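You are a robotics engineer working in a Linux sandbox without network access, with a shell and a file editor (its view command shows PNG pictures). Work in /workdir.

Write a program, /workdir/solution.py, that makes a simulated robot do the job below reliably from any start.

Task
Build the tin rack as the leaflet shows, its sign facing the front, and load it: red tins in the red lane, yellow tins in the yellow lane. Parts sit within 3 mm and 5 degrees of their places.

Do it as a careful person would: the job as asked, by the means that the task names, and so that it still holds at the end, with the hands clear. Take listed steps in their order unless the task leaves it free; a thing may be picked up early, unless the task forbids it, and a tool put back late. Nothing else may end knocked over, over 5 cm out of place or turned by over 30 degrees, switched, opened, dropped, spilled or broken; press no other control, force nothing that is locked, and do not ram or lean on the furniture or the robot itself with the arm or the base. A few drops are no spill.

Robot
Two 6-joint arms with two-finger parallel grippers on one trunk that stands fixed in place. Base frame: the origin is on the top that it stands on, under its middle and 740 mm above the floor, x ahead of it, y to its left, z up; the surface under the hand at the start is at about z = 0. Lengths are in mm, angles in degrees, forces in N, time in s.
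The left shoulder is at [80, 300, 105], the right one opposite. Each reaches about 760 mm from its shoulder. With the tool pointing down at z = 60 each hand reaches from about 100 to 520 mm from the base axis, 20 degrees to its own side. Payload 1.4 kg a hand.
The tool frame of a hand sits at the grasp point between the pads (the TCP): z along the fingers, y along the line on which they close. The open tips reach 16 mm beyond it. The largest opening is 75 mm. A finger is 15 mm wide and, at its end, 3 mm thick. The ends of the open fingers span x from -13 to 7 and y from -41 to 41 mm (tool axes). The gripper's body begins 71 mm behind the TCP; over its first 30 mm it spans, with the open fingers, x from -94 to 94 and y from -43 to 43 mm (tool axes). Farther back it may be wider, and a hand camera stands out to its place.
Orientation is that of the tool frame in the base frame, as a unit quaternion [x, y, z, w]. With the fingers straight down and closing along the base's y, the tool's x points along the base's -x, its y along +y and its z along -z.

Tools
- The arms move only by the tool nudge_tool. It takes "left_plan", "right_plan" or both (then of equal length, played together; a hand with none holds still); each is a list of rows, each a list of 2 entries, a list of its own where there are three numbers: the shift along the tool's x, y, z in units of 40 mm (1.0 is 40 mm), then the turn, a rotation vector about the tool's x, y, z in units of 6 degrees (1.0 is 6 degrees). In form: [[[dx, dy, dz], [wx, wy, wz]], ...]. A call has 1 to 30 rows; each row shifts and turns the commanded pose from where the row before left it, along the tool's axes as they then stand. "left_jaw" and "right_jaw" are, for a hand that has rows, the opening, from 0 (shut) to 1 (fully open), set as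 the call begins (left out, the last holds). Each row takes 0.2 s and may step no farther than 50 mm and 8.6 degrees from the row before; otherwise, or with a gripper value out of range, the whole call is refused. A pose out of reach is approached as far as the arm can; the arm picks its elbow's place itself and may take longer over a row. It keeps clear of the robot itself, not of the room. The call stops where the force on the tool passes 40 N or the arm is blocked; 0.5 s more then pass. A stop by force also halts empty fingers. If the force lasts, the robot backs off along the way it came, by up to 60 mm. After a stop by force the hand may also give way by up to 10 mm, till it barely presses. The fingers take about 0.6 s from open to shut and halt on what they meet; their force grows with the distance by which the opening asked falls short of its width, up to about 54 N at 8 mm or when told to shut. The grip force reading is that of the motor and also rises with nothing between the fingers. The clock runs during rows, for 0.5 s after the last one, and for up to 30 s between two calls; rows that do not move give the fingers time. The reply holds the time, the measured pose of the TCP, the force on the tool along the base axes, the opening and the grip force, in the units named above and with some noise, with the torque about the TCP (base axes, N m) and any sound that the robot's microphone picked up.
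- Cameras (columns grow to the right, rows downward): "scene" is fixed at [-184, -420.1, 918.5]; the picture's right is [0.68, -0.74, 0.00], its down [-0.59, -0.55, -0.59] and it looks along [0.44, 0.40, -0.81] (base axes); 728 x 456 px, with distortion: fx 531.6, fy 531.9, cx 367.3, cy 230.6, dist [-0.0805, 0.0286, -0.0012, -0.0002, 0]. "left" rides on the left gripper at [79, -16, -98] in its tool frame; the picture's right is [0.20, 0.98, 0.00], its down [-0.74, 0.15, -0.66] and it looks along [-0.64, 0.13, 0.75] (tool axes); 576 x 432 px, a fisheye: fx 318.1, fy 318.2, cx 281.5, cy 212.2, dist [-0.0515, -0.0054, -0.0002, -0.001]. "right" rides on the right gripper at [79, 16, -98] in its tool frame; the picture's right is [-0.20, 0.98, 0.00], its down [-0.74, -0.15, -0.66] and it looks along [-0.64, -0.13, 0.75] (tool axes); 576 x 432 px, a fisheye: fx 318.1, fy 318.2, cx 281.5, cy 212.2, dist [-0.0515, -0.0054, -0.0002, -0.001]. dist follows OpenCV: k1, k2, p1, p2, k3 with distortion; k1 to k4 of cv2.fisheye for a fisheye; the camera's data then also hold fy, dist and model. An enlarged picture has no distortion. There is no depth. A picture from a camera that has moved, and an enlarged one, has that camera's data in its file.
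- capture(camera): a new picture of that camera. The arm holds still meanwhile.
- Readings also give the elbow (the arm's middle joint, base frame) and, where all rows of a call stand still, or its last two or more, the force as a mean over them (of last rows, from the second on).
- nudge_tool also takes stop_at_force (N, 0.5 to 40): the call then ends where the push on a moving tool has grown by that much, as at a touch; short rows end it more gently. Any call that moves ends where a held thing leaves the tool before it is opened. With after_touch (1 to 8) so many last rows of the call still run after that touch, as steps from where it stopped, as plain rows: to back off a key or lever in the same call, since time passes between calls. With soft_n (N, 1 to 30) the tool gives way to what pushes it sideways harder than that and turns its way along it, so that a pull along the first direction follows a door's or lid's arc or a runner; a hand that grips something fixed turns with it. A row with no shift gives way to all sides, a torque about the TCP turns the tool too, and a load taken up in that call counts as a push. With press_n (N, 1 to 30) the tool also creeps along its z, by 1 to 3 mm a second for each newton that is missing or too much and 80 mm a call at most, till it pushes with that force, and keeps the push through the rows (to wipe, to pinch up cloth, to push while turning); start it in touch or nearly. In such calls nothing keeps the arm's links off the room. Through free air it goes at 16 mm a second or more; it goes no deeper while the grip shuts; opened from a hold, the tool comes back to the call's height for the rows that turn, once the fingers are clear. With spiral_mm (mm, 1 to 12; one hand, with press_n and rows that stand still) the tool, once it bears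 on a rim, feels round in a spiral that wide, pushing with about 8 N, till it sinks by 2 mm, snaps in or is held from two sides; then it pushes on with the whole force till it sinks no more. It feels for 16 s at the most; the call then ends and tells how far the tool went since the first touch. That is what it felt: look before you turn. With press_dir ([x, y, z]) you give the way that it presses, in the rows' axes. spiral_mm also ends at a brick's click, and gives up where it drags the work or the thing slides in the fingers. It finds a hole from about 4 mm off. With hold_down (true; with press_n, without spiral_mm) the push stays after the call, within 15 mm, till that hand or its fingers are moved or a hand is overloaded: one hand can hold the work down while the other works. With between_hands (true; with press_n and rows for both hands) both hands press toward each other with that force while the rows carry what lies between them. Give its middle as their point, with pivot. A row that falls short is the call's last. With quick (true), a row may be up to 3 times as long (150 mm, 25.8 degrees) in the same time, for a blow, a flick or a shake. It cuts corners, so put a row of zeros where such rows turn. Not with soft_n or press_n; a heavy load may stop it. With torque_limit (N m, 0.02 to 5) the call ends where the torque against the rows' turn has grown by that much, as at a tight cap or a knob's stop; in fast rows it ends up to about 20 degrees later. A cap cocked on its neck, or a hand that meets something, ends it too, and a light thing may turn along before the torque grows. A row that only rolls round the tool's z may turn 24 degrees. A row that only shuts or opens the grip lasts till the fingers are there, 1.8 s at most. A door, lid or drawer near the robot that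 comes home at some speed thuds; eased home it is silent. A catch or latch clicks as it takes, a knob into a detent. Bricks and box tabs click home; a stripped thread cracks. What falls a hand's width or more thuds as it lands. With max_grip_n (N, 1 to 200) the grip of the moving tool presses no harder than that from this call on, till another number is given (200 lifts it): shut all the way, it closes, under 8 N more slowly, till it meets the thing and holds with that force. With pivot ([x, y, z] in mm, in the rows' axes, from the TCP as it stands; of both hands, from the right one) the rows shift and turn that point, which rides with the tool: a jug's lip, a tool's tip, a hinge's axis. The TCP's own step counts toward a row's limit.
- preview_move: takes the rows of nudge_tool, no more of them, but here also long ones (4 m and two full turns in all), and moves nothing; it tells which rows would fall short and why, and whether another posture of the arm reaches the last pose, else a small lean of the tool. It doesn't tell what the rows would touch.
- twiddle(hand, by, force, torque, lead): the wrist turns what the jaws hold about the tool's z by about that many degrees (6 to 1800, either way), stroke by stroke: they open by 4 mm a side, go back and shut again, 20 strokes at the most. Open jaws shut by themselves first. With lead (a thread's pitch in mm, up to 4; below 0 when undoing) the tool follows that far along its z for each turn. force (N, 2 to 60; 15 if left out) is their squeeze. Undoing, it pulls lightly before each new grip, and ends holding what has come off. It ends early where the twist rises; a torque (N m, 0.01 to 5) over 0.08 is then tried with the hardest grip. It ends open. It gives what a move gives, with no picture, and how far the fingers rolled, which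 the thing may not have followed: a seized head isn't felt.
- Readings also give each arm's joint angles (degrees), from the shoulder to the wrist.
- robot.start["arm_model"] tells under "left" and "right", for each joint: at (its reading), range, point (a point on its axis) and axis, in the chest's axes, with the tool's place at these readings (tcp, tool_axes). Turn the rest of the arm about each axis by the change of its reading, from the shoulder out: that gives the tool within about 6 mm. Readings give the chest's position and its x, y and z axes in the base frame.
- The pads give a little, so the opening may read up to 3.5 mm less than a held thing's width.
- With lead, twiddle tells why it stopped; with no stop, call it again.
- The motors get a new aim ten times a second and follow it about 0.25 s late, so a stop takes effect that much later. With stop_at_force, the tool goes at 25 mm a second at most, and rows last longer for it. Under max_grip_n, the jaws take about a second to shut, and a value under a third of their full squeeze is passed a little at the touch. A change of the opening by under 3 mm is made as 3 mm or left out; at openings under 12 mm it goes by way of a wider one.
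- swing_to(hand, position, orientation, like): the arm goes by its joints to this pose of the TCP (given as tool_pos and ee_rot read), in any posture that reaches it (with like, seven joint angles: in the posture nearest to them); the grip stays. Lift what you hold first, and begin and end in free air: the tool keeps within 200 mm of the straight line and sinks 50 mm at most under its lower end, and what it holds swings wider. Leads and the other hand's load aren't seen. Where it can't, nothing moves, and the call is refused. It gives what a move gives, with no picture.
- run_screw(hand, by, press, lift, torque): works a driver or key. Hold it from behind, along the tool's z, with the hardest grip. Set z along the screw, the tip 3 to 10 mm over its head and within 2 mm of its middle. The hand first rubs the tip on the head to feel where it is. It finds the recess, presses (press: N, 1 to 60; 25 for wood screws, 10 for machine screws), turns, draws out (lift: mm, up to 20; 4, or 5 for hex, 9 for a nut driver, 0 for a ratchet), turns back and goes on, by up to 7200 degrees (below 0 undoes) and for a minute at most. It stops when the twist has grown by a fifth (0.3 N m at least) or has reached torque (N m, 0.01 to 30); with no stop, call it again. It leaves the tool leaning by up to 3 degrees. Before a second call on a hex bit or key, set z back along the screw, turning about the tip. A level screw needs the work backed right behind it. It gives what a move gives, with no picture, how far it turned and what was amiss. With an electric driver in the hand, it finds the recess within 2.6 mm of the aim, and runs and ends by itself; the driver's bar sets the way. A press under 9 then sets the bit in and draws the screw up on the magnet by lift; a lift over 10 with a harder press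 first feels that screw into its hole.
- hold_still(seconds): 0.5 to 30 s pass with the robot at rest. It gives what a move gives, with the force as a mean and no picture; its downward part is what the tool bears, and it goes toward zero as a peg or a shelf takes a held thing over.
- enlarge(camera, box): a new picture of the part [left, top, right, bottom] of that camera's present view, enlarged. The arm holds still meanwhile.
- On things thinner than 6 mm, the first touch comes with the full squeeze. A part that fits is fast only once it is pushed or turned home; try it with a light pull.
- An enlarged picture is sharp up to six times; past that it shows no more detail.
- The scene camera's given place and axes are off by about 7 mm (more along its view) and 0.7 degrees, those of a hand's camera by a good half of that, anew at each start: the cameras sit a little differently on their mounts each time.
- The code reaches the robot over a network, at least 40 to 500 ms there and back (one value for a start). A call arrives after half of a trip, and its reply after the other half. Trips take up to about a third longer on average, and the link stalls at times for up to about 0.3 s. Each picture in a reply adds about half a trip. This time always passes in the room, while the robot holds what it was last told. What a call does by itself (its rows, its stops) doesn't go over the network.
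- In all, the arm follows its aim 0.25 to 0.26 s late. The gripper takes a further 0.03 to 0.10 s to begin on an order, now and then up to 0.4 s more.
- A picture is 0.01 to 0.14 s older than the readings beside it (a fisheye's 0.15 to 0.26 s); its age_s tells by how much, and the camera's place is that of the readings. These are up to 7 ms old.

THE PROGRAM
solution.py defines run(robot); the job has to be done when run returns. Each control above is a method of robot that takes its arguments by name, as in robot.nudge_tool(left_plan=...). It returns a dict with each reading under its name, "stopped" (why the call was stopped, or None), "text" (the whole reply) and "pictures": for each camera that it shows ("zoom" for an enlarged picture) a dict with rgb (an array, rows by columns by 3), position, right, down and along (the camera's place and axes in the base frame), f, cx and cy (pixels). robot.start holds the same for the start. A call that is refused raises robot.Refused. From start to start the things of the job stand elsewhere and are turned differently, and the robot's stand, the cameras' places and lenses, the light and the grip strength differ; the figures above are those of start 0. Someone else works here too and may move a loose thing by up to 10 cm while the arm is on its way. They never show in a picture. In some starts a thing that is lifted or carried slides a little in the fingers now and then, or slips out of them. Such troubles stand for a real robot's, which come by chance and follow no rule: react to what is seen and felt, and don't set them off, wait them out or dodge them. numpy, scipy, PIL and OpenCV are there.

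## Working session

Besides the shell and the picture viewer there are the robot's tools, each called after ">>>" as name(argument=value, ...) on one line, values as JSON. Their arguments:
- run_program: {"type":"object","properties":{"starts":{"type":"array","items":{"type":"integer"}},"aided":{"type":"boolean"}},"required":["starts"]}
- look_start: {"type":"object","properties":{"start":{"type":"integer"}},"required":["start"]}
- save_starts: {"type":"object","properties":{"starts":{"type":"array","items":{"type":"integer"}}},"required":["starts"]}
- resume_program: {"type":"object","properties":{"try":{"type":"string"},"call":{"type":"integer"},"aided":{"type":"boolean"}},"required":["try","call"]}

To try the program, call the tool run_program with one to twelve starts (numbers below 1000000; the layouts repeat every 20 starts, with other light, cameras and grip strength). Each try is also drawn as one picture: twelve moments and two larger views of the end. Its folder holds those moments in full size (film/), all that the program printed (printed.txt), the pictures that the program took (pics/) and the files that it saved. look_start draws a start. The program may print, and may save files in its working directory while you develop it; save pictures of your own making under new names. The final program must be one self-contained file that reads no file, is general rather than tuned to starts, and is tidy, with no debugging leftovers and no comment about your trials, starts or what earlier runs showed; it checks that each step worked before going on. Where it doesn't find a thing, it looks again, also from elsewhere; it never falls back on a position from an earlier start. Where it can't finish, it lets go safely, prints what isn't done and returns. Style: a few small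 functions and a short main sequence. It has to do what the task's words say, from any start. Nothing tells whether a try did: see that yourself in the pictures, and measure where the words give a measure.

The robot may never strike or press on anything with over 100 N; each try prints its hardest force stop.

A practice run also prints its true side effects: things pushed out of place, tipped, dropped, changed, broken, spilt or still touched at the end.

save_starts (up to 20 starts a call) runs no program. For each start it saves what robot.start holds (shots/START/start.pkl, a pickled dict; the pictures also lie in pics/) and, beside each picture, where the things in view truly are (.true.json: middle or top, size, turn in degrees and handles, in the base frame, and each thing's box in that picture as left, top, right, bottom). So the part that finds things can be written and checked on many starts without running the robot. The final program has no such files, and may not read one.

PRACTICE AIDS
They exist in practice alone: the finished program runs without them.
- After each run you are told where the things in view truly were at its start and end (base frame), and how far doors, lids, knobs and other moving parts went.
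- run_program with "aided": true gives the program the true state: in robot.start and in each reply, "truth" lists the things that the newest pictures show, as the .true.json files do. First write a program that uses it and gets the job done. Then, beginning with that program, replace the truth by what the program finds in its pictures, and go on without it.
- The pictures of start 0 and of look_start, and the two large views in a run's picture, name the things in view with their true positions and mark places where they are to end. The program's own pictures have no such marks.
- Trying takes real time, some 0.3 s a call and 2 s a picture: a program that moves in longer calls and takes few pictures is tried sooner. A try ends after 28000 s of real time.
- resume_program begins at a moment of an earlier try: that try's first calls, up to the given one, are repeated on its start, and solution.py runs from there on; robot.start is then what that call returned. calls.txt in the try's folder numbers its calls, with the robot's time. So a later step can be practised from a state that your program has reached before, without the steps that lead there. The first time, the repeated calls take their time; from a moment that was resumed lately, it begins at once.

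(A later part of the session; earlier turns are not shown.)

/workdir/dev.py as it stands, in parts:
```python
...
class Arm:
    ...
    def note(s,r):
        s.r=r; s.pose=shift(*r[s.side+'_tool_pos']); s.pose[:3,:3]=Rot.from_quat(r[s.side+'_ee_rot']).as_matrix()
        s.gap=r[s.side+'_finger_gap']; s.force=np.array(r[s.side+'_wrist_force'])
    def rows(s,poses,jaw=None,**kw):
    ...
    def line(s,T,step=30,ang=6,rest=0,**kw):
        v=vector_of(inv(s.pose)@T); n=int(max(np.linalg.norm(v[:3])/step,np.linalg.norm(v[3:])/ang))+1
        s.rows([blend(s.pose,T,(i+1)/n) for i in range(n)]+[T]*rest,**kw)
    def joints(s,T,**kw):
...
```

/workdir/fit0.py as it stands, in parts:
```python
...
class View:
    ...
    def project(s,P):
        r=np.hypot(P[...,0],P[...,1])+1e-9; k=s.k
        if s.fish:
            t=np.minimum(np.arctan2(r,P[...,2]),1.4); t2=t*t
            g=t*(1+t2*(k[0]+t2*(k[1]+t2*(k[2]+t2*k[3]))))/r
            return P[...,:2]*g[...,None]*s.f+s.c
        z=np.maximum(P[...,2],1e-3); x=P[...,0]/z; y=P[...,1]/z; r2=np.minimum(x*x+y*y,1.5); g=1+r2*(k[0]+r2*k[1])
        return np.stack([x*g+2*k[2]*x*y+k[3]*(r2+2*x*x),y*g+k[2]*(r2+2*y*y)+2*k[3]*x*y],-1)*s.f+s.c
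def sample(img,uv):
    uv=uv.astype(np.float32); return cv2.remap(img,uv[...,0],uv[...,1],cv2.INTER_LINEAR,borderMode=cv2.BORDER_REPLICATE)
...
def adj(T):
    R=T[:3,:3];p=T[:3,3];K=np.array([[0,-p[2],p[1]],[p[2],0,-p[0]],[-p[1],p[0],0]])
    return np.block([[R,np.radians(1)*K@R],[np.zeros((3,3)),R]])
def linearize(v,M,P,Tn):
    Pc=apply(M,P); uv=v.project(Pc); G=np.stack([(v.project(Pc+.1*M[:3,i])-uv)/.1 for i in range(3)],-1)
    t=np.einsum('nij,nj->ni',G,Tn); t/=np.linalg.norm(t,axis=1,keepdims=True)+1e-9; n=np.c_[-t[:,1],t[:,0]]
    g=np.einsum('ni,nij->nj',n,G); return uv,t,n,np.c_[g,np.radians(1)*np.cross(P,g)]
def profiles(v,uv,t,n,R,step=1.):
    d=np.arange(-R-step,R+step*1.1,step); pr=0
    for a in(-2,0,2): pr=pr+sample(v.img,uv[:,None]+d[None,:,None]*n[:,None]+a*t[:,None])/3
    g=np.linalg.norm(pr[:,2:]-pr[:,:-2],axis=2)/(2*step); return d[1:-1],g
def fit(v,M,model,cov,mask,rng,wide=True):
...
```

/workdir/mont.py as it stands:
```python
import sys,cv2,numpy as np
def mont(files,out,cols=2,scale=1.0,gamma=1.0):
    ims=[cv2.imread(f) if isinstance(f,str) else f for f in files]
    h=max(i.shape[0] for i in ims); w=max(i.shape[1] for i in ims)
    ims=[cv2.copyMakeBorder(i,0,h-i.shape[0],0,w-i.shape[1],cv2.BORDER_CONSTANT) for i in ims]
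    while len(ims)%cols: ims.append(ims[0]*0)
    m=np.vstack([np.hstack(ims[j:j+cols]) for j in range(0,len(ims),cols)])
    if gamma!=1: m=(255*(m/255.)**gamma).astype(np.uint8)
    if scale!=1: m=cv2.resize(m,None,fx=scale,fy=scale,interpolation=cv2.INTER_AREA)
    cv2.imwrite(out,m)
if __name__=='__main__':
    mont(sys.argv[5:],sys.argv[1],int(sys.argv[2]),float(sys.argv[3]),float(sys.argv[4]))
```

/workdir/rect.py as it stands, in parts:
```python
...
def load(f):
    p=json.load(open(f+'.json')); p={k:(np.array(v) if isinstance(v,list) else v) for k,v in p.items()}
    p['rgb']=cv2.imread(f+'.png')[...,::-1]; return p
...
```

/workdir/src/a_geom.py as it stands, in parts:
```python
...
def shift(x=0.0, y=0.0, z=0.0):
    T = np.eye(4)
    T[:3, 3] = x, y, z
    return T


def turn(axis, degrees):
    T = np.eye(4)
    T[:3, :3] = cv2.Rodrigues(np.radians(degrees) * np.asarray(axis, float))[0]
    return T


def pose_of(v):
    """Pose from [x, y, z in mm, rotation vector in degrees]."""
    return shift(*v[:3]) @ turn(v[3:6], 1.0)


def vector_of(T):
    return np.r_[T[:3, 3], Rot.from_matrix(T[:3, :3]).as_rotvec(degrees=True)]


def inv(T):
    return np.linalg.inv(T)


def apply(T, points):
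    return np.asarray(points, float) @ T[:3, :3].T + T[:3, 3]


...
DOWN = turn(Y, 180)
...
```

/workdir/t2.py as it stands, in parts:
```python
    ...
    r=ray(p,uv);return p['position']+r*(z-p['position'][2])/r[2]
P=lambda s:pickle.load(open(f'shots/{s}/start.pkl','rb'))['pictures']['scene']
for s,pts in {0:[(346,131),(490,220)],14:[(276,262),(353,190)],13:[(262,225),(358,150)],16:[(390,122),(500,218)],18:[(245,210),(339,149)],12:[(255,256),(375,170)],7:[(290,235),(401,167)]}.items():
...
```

```bash
cd /workdir
cat > solution.py <<'E'
exec(open('/workdir/dev.py').read())
def run(robot):
    log=[]
    L=Arm(robot,'left'); R=Arm(robot,'right')
    L.joints(shift(260,300,175)@turn(Y,-15)@DOWN)
    L.joints(shift(350,120,200)@turn(Y,-35)@DOWN)
    R.joints(shift(260,-300,175)@turn(Y,-15)@DOWN)
    R.joints(shift(330,-130,190)@turn(Z,90)@turn(Y,-35)@turn(X,-20)@DOWN)
    for g in (75,50,25,6,0):
        L.line(L.pose,rest=5,jaw=g)
        p=robot.capture(camera='left')['pictures']['left']
        z=robot.enlarge(camera='left',box=[90,120,490,360])['pictures']['zoom']
        log.append(dict(gap=L.gap,pose=L.pose,pic=p,zoom=z))
    L.line(L.pose,rest=5,jaw=50)
    robot.capture(camera='right')
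    robot.enlarge(camera='right',box=[180,110,380,330])
    L.joints(shift(330,90,150)@turn(Z,-90)@turn(Y,-5)@DOWN)
    robot.enlarge(camera='right',box=[180,60,380,280])
    pickle.dump(log,open('log.pkl','wb'))
    print([l['gap'] for l in log])
E
```

```text
(no output)
```

>>> run_program(starts=[0])

```text
start 0: the program ran to its end; ended at 33 s after 24 calls; force stops 0; side effects: none; picture: runs/008_start0/film.png
truly, at the start (base frame, mm): tin rack base middle [318.0, 66.0, 11.0], turned -94.0 degrees; lane wall middle [310.0, 468.0, 51.0], turned -99.0 degrees; lane wall middle [303.0, 423.0, 51.0], turned -99.0 degrees; lane wall middle [296.0, 377.0, 51.0], turned -99.0 degrees; cross bar middle [289.0, 332.0, 27.0], turned -9.0 degrees; cross bar middle [282.0, 286.0, 27.0], turned -9.0 degrees; lane ramp middle [279.0, -310.0, 25.0], turned 80.0 degrees; lane ramp middle [317.0, -409.0, 25.0], turned 47.0 degrees; tomato paste tin middle [255.0, -119.0, 36.0], turned -101.0 degrees; tomato paste tin middle [341.0, -137.0, 36.0], turned -101.0 degrees; tomato paste tin middle [428.0, -155.0, 36.0], turned -101.0 degrees; chilli paste tin middle [235.0, -217.0, 36.0], turned -101.0 degrees; chilli paste tin middle [321.0, -235.0, 36.0], turned -101.0 degrees; chilli paste tin middle [407.0, -253.0, 36.0], turned -101.0 degrees; rack sign middle [275.0, 241.0, 27.0], turned -9.0 degrees; tin board middle [318.0, -248.0, 9.0], turned -102.0 degrees
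truly, at the end (base frame, mm): tin rack base middle [318.0, 66.0, 11.0], turned -94.0 degrees; lane wall middle [310.0, 468.0, 51.0], turned -99.0 degrees; lane wall middle [303.0, 423.0, 51.0], turned -99.0 degrees; lane wall middle [296.0, 377.0, 51.0], turned -99.0 degrees; cross bar middle [289.0, 332.0, 27.0], turned -9.0 degrees; cross bar middle [282.0, 286.0, 27.0], turned -9.0 degrees; lane ramp middle [279.0, -310.0, 25.0], turned 80.0 degrees; lane ramp middle [317.0, -409.0, 25.0], turned 47.0 degrees; tomato paste tin middle [255.0, -119.0, 36.0], turned -101.0 degrees; tomato paste tin middle [341.0, -137.0, 36.0], turned -101.0 degrees; tomato paste tin middle [428.0, -155.0, 36.0], turned -101.0 degrees; chilli paste tin middle [235.0, -217.0, 36.0], turned -101.0 degrees; chilli paste tin middle [321.0, -235.0, 36.0], turned -101.0 degrees; chilli paste tin middle [407.0, -253.0, 36.0], turned -101.0 degrees; rack sign middle [275.0, 241.0, 27.0], turned -9.0 degrees; tin board middle [318.0, -248.0, 9.0], turned -102.0 degrees
[74.9, 49.9, 25.0, 5.9, 0.0]
```

```bash
cd /workdir; P=runs/008_start0/pics; ls $P/*.png | tr '\n' ' '; python3 mont.py v/a.png 3 0.9 0.6 $P/002_zoom.png $P/006_zoom.png $P/008_zoom.png $P/011_right.png $P/012_zoom.png $P/013_zoom.png
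```

```text
runs/008_start0/pics/000_left.png runs/008_start0/pics/000_right.png runs/008_start0/pics/000_scene.png runs/008_start0/pics/008_left.png runs/008_start0/pics/009_zoom.png runs/008_start0/pics/011_left.png runs/008_start0/pics/012_zoom.png runs/008_start0/pics/015_left.png runs/008_start0/pics/016_zoom.png runs/008_start0/pics/018_left.png runs/008_start0/pics/019_zoom.png runs/008_start0/pics/022_left.png runs/008_start0/pics/023_zoom.png runs/008_start0/pics/025_right.png runs/008_start0/pics/026_zoom.png runs/008_start0/pics/029_zoom.png [ WARN:0@0.007] global loadsave.cpp:275 findDecoder imread_('runs/008_start0/pics/002_zoom.png'): can't open/read file: check file path/integrity
[ WARN:0@0.007] global loadsave.cpp:275 findDecoder imread_('runs/008_start0/pics/006_zoom.png'): can't open/read file: check file path/integrity
[ WARN:0@0.007] global loadsave.cpp:275 findDecoder imread_('runs/008_start0/pics/008_zoom.png'): can't open/read file: check file path/integrity
[ WARN:0@0.007] global loadsave.cpp:275 findDecoder imread_('runs/008_start0/pics/011_right.png'): can't open/read file: check file path/integrity
[ WARN:0@0.016] global loadsave.cpp:275 findDecoder imread_('runs/008_start0/pics/013_zoom.png'): can't open/read file: check file path/integrity
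Traceback (most recent call last):
  File "/workdir/mont.py", line 12, in <module>
    mont(sys.argv[5:],sys.argv[1],int(sys.argv[2]),float(sys.argv[3]),float(sys.argv[4]))
    ~~~~^^^^^^^^^^^^^^^^^^^^^^^^^^^^^^^^^^^^^^^^^^^^^^^^^^^^^^^^^^^^^^^^^^^^^^^^^^^^^^^^^
  File "/workdir/mont.py", line 4, in mont
    h=max(i.shape[0] for i in ims); w=max(i.shape[1] for i in ims)
  File "/workdir/mont.py", line 4, in <genexpr>
    h=max(i.shape[0] for i in ims); w=max(i.shape[1] for i in ims)
          ^^^^^^^
AttributeError: 'NoneType' object has no attribute 'shape'
```

View /workdir/v/a.png

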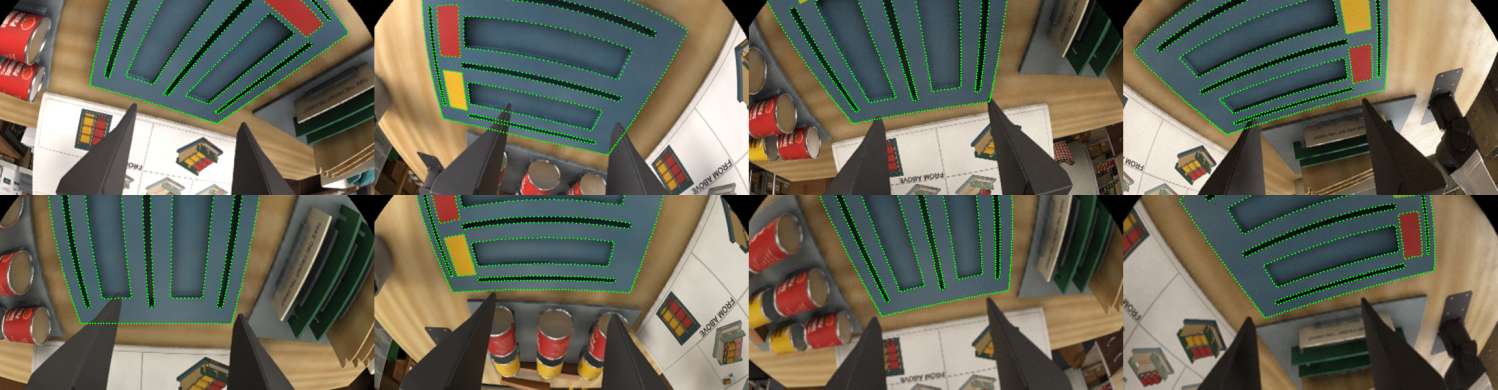

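```bash
cd /workdir; P=runs/008_start0/pics; python3 mont.py v/a.png 3 0.9 0.6 $P/009_zoom.png $P/016_zoom.png $P/019_zoom.png $P/025_right.png $P/026_zoom.png $P/029_zoom.png
```

```text
(no output)
```

View /workdir/v/a.png

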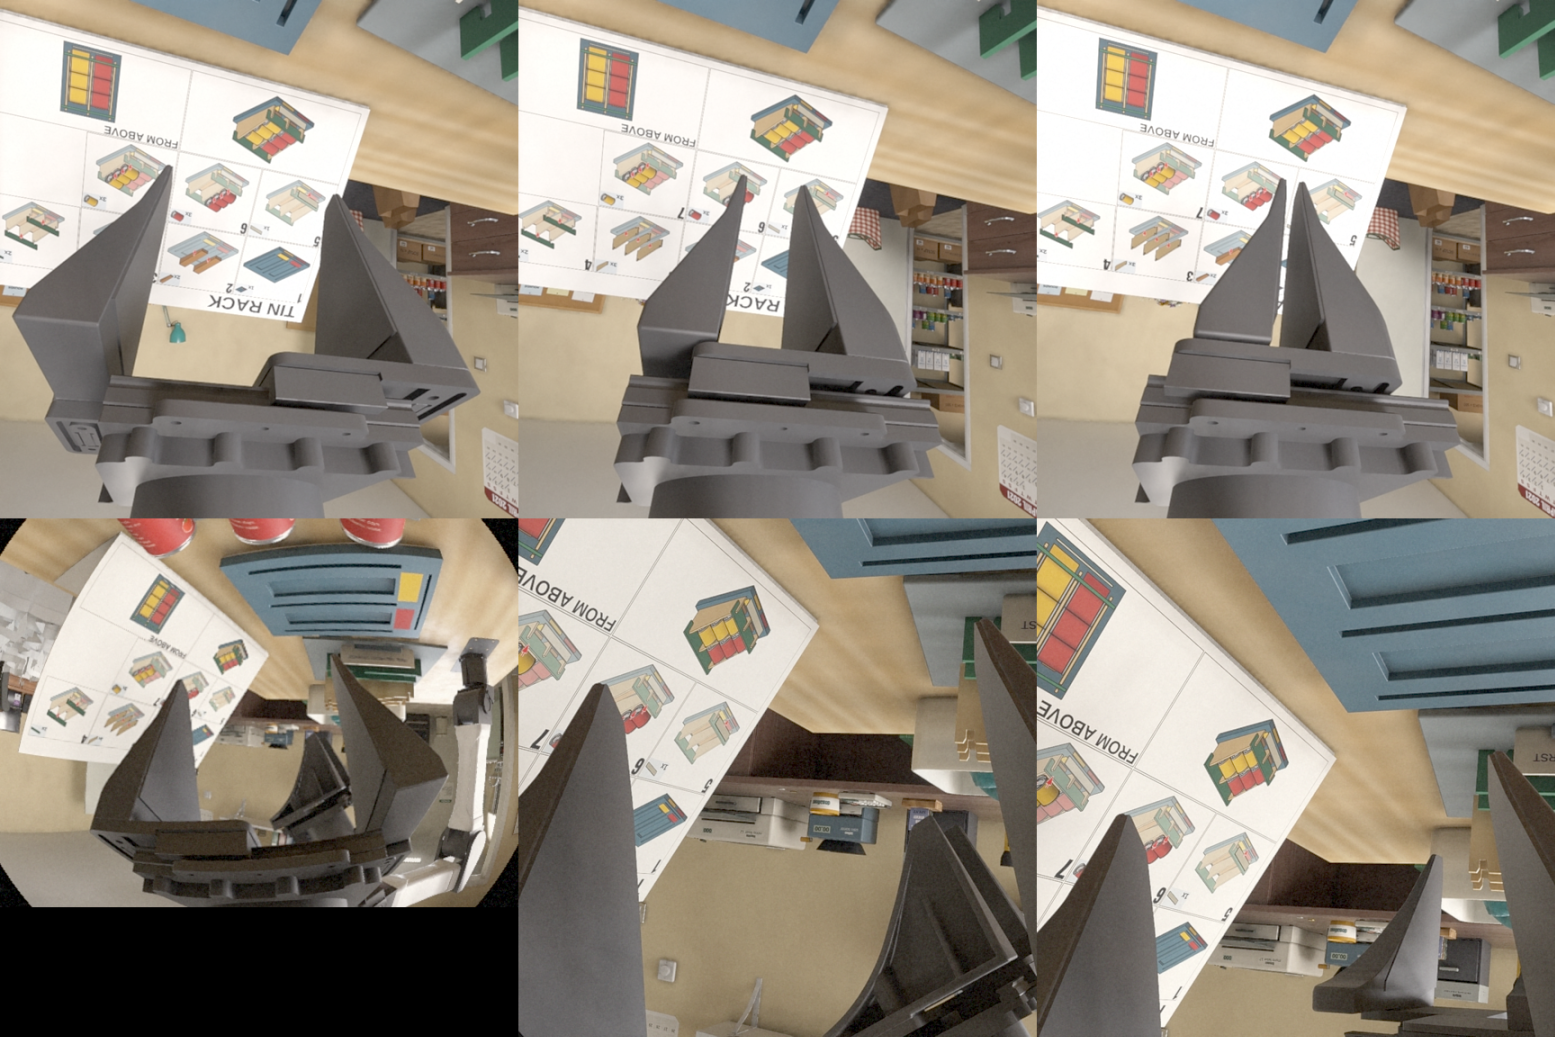

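```bash
cd /workdir; cat > t6.py <<'E'
exec(open('fit0.py').read())
from scipy.optimize import least_squares
np.set_printoptions(precision=1,suppress=True,linewidth=160)
L=pickle.load(open('runs/008_start0/log.pkl','rb'))
V=[View(l['zoom']) for l in L]; mount=inv(L[0]['pose'])@V[0].pose; print(mount.round(3))
M=inv(mount@pose_of([-4,0,-7,-.15,-.2,0]))
pts={'Ltip':(-1,[(168,166),(744,175),(1282,179)]),'Lout':(-1,[(15,315),(639,328),(1196,334)]),'Lin':(-1,[(100,321),(718,335),(1271,341)]),'Rtip':(1,[(335,195),(804,185),(1302,182)]),'Rout':(1,[(470,372),(908,363),(1394,358)]),'Rin':(1,[(412,365),(847,355),(1331,351)])}
for n,(s,uv) in pts.items():
    uv=(np.array(uv)-[[0,0],[518.4,0],[1036.8,0]])/.9
    r=least_squares(lambda p:np.concatenate([V[i].project(apply(M,p+[0,s*L[i]['gap']/2,0]))-u for i,u in zip((0,2,3),uv)]),np.zeros(3)); print(n,r.x,r.fun)
# silhouettes along epipolar planes
C=inv(M)[:3,3]
for phi in np.arange(30,66,2.5):
    d=np.array([-np.sin(np.radians(phi)),0,np.cos(np.radians(phi))]); t=np.arange(-.9,1.1,.001); B=[]
    for v,l in zip(V,L):
        im=sample(v.img,v.project(apply(M,C+100*(d+t[:,None]*Y)))[None])[0]; dark=(im.max(1)<125)&(np.ptp(im,axis=1)<22)
        dark=np.convolve(dark,np.ones(5),'same')>2.5
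        e=np.nonzero(np.diff(dark.astype(int)))[0]; runs=[(t[a],t[b]) for a,b in zip(e[::2],e[1::2])] if not dark[0] else []
        rho=np.hypot(C[0],C[2])*.9; y=(-l['gap']/2-5-C[1])/rho
        B.append(min(runs,key=lambda r:abs((r[0]+r[1])/2-y)-(r[1]-r[0])) if runs else (np.nan,np.nan))
    B=np.array(B); g=np.array([l['gap'] for l in L]); out=[]
    for col,idx in((0,[0,1,2,3]),(1,[0,1]),(1,[2,3])):
        if np.isnan(B[idx,col]).any(): continue
        k,b=np.polyfit(-g[idx]/2,B[idx,col],1); out.append(C+(d+b*Y)/k)
    print(phi,*out)
E
python3 t6.py
```

```text
[[  0.2  -0.7  -0.6  78.2]
 [  1.    0.2   0.1 -17.1]
 [ -0.   -0.7   0.8 -98.9]
 [  0.    0.    0.    1. ]]
Ltip [ 6.2 -2.3 10.8] [ 0.3 -0.3 -0.9  0.4  0.6 -0.1]
Lout [  5.3 -25.3 -64.4] [-0.3  2.4  0.3 -0.1  0.  -2.5]
Lin [  5.5  -5.6 -64.1] [-0.2  3.7 -0.6 -0.7  0.8 -3.3]
Rtip [ 4.5  1.5 13.5] [ 0.3 -0.9 -0.5  0.7  0.2  0.2]
Rout [  6.7  21.8 -67.4] [ 0.2 -1.6 -0.  -0.3 -0.1  1.8]
Rin [  5.9   4.5 -66.6] [ 0.3 -1.6 -0.4  0.4  0.1  1.1]
30.0 [-236.5  303.8  447.2]
32.5 [  6996.2  -5899.6 -10957.5] [-3.3e+17  3.5e+17  5.2e+17] [-3.0e+17  3.2e+17  4.8e+17]
35.0 [ 5.6 -4.9  4.7] [ 0.4 -1.  12.2] [ 2.5 -0.2  9.2]
37.5 [ 4.6 -6.8 -3.4] [-7.7 -1.3 12.5] [ 7.3 -1.6 -7. ]
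40.0 [  5.4  -8.1 -13.1] [-12.7  -1.4   8.5] [  5.1  -1.6 -12.7]
42.5 [  6.2 -11.  -21.6] [-17.5  -1.4   4.3] [  6.   -2.2 -21.3]
45.0 [  6.5 -13.7 -28.8] [-20.9  -1.4  -1.4] [  5.1  -2.5 -27.4]
47.5 [  6.4 -16.7 -35. ] [-22.9  -1.3  -8.2] [  3.6  -2.6 -32.5]
50.0 [  5.2 -19.2 -39.8] [-32.1  -2.4  -8.5] [  4.9  -3.2 -39.5]
52.5 [  5.6 -21.4 -45.6] [-33.4  -2.2 -15.7] [  5.3  -3.7 -45.4]
55.0 [  5.7 -23.5 -50.8] [-38.6  -2.6 -19.8] [  5.2  -3.9 -50.5]
57.5 [  5.7 -25.6 -55.7] [-42.2  -2.7 -25.1] [  5.2  -4.3 -55.3]
60.0 [  5.5 -25.9 -60.1] [-47.   -3.6 -29.8] [ -1.7  -4.3 -55.9]
62.5 [  5.  -26.  -64.2] [-41.3  -2.4 -40. ] [  0.4  -5.  -61.8]
65.0 [-72.6 -28.7 -32.1] [ 70.   13.8 -98.6] [ 156.5  -65.8 -139. ]
```

```bash
cd /workdir; cat > t6.py <<'E'
exec(open('fit0.py').read())
from mont import mont
np.set_printoptions(precision=2,suppress=True,linewidth=160)
rng=np.random.default_rng(0)
def tool(d,h):
    T=shift(*d[h+'_tool_pos']); T[:3,:3]=Rot.from_quat(d[h+'_ee_rot']).as_matrix(); return T
obs=[]; MT={'left':[],'right':[]}
for s in range(20):
    d=pickle.load(open(f'shots/{s}/start.pkl','rb'))
    for h in('left','right'):
        v=View(d['pictures'][h]); MT[h].append(inv(tool(d,h))@v.pose); obs.append(dict(v=v,gap=d[h+'_finger_gap'],k=len(obs),h=h,sc=1))
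for h in MT:
    a=np.array([vector_of(m) for m in MT[h]]); print(h,a.mean(0),a.std(0)); MT[h]=pose_of(a.mean(0))
for l in pickle.load(open('runs/008_start0/log.pkl','rb'))[:4]: obs.append(dict(v=View(l['zoom']),gap=l['gap'],k=0,h='left',sc=1))
zo=np.array([12,4,-5,-14,-23,-32,-41,-50.]); zb=np.array([12,6,0,-8,-16,-26.])
m0=np.r_[[3,4,5.5,7.3,10,14,18,22],5.6,5.6,[-8,-14,-20,-26,-33,-42],.4,15.]
def model(m,gap):
    P=[];T=[];K=[]
    for s in(-1,1):
        o=np.c_[np.linspace(m[8],m[9],8),s*(gap/2+m[:8]),zo]; b=np.c_[m[10:16],np.full(6,s*(gap/2+m[16])),zb]
        for kind,line in((0,o),(1,b)):
            for a,c in zip(line,line[1:]):
                for u in(.17,.5,.83): P.append(a+(c-a)*u);T.append((c-a)/np.linalg.norm(c-a));K.append(kind+2*(s>0))
    return np.array(P),np.array(T),np.array(K)
m=m0.copy(); E=np.zeros((40,6)); sig=np.r_[3,3,5,.4,.4,.4]
for o in obs[:40]:
    M=inv(MT[o['h']]); A=adj(inv(M)); cov=A@np.diag(sig**2)@A.T
    P,T,K=model(m,o['gap']); Mf,i=max((fit(o['v'],M,(np.repeat(P,2,0),np.repeat(T,2,0),K),cov,np.ones((432,576),np.float32),rng) for _ in range(5)),key=lambda r:r[1]['share'])
    E[o['k']]=vector_of(M@inv(Mf))
for it in range(12):
    H=np.zeros((258,258));g=np.zeros(258); sh=[]
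    for o in obs:
        v=o['v'];k=o['k']; f=lambda m,e:v.project(apply(inv(MT[o['h']]@pose_of(e)),model(m,o['gap'])[0]))
        P,T,K=model(m,o['gap']); M=inv(MT[o['h']]@pose_of(E[k])); uv,t,n,_=linearize(v,M,P,T)
        R=4 if it<4 else 2.5; d,gr=profiles(v,uv,t,n,R,.25); j=(gr*np.exp(-.5*(d/R)**2)).argmax(1); r=d[j]; b=gr[np.arange(len(j)),j]
        w=b/(b+8)/(1+(r/(R*.3))**2)**2
        C=inv(M)[:3,3]; w[(K==1)&(C[1]<-o['gap']/2+3)]=0; sh.append(np.mean(abs(r[w>0])<.8))
        J=np.zeros((len(P),258))
        for a in range(17): J[:,a]=((f(m+np.eye(18)[a]*.01,E[k])-uv)*n).sum(1)/.01
        for a in range(6): J[:,18+6*k+a]=((f(m,E[k]+np.eye(6)[a]*.01)-uv)*n).sum(1)/.01
        H+=J.T@(J*w[:,None])/.5; g+=J.T@(w*r)/.5
    W=np.r_[np.full(18,1/9),np.tile(1/sig**2,40)]; x=np.linalg.solve(H+np.diag(W),g-W*np.r_[m-m0,E.ravel()]); m+=x[:18]; E+=x[18:].reshape(-1,6)
print(m); print(np.array(sh)); print(E[:2],E[::2].mean(0),E[1::2].mean(0),E.std(0),abs(E).max(0),sep='\n')
E
time python3 t6.py
```

```text
left [ 78.59 -16.56 -98.79 -34.36 -27.97  74.71] [0.52 0.53 0.18 0.08 0.1  0.08]
right [ 78.8   16.31 -98.36 -29.53 -36.27  96.8 ] [0.4  0.21 0.39 0.06 0.08 0.07]
[  3.56   4.8    6.18   7.7   11.25  14.72  18.21  21.69   6.07   7.84  -9.52 -14.87 -19.75 -25.05 -30.44 -37.53   0.7   15.  ]
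[0.89 1.   0.94 0.99 0.94 0.97 0.96 0.99 0.99 0.99 0.96 1.   0.97 1.   0.99 1.   0.92 1.   0.92 0.96 0.99 1.   0.99 0.99 0.97 1.   1.   1.   0.96 0.94 0.9
 0.92 1.   0.99 0.94 1.   0.97 1.   1.   1.   0.88 0.9  1.   0.89]
[[-2.82 -0.21 -6.37  0.31 -0.64 -0.06]
 [-0.93  2.33 -3.33 -0.28 -0.04  0.1 ]]
[-0.05 -0.33 -0.53 -0.02  0.   -0.12]
[ 0.44  1.19 -0.79  0.07  0.08  0.3 ]
[2.21 2.35 4.05 0.2  0.19 0.28]
[4.56 5.1  9.2  0.37 0.64 0.57]
real	0m7.840s
user	0m15.130s
sys	0m0.180s
```

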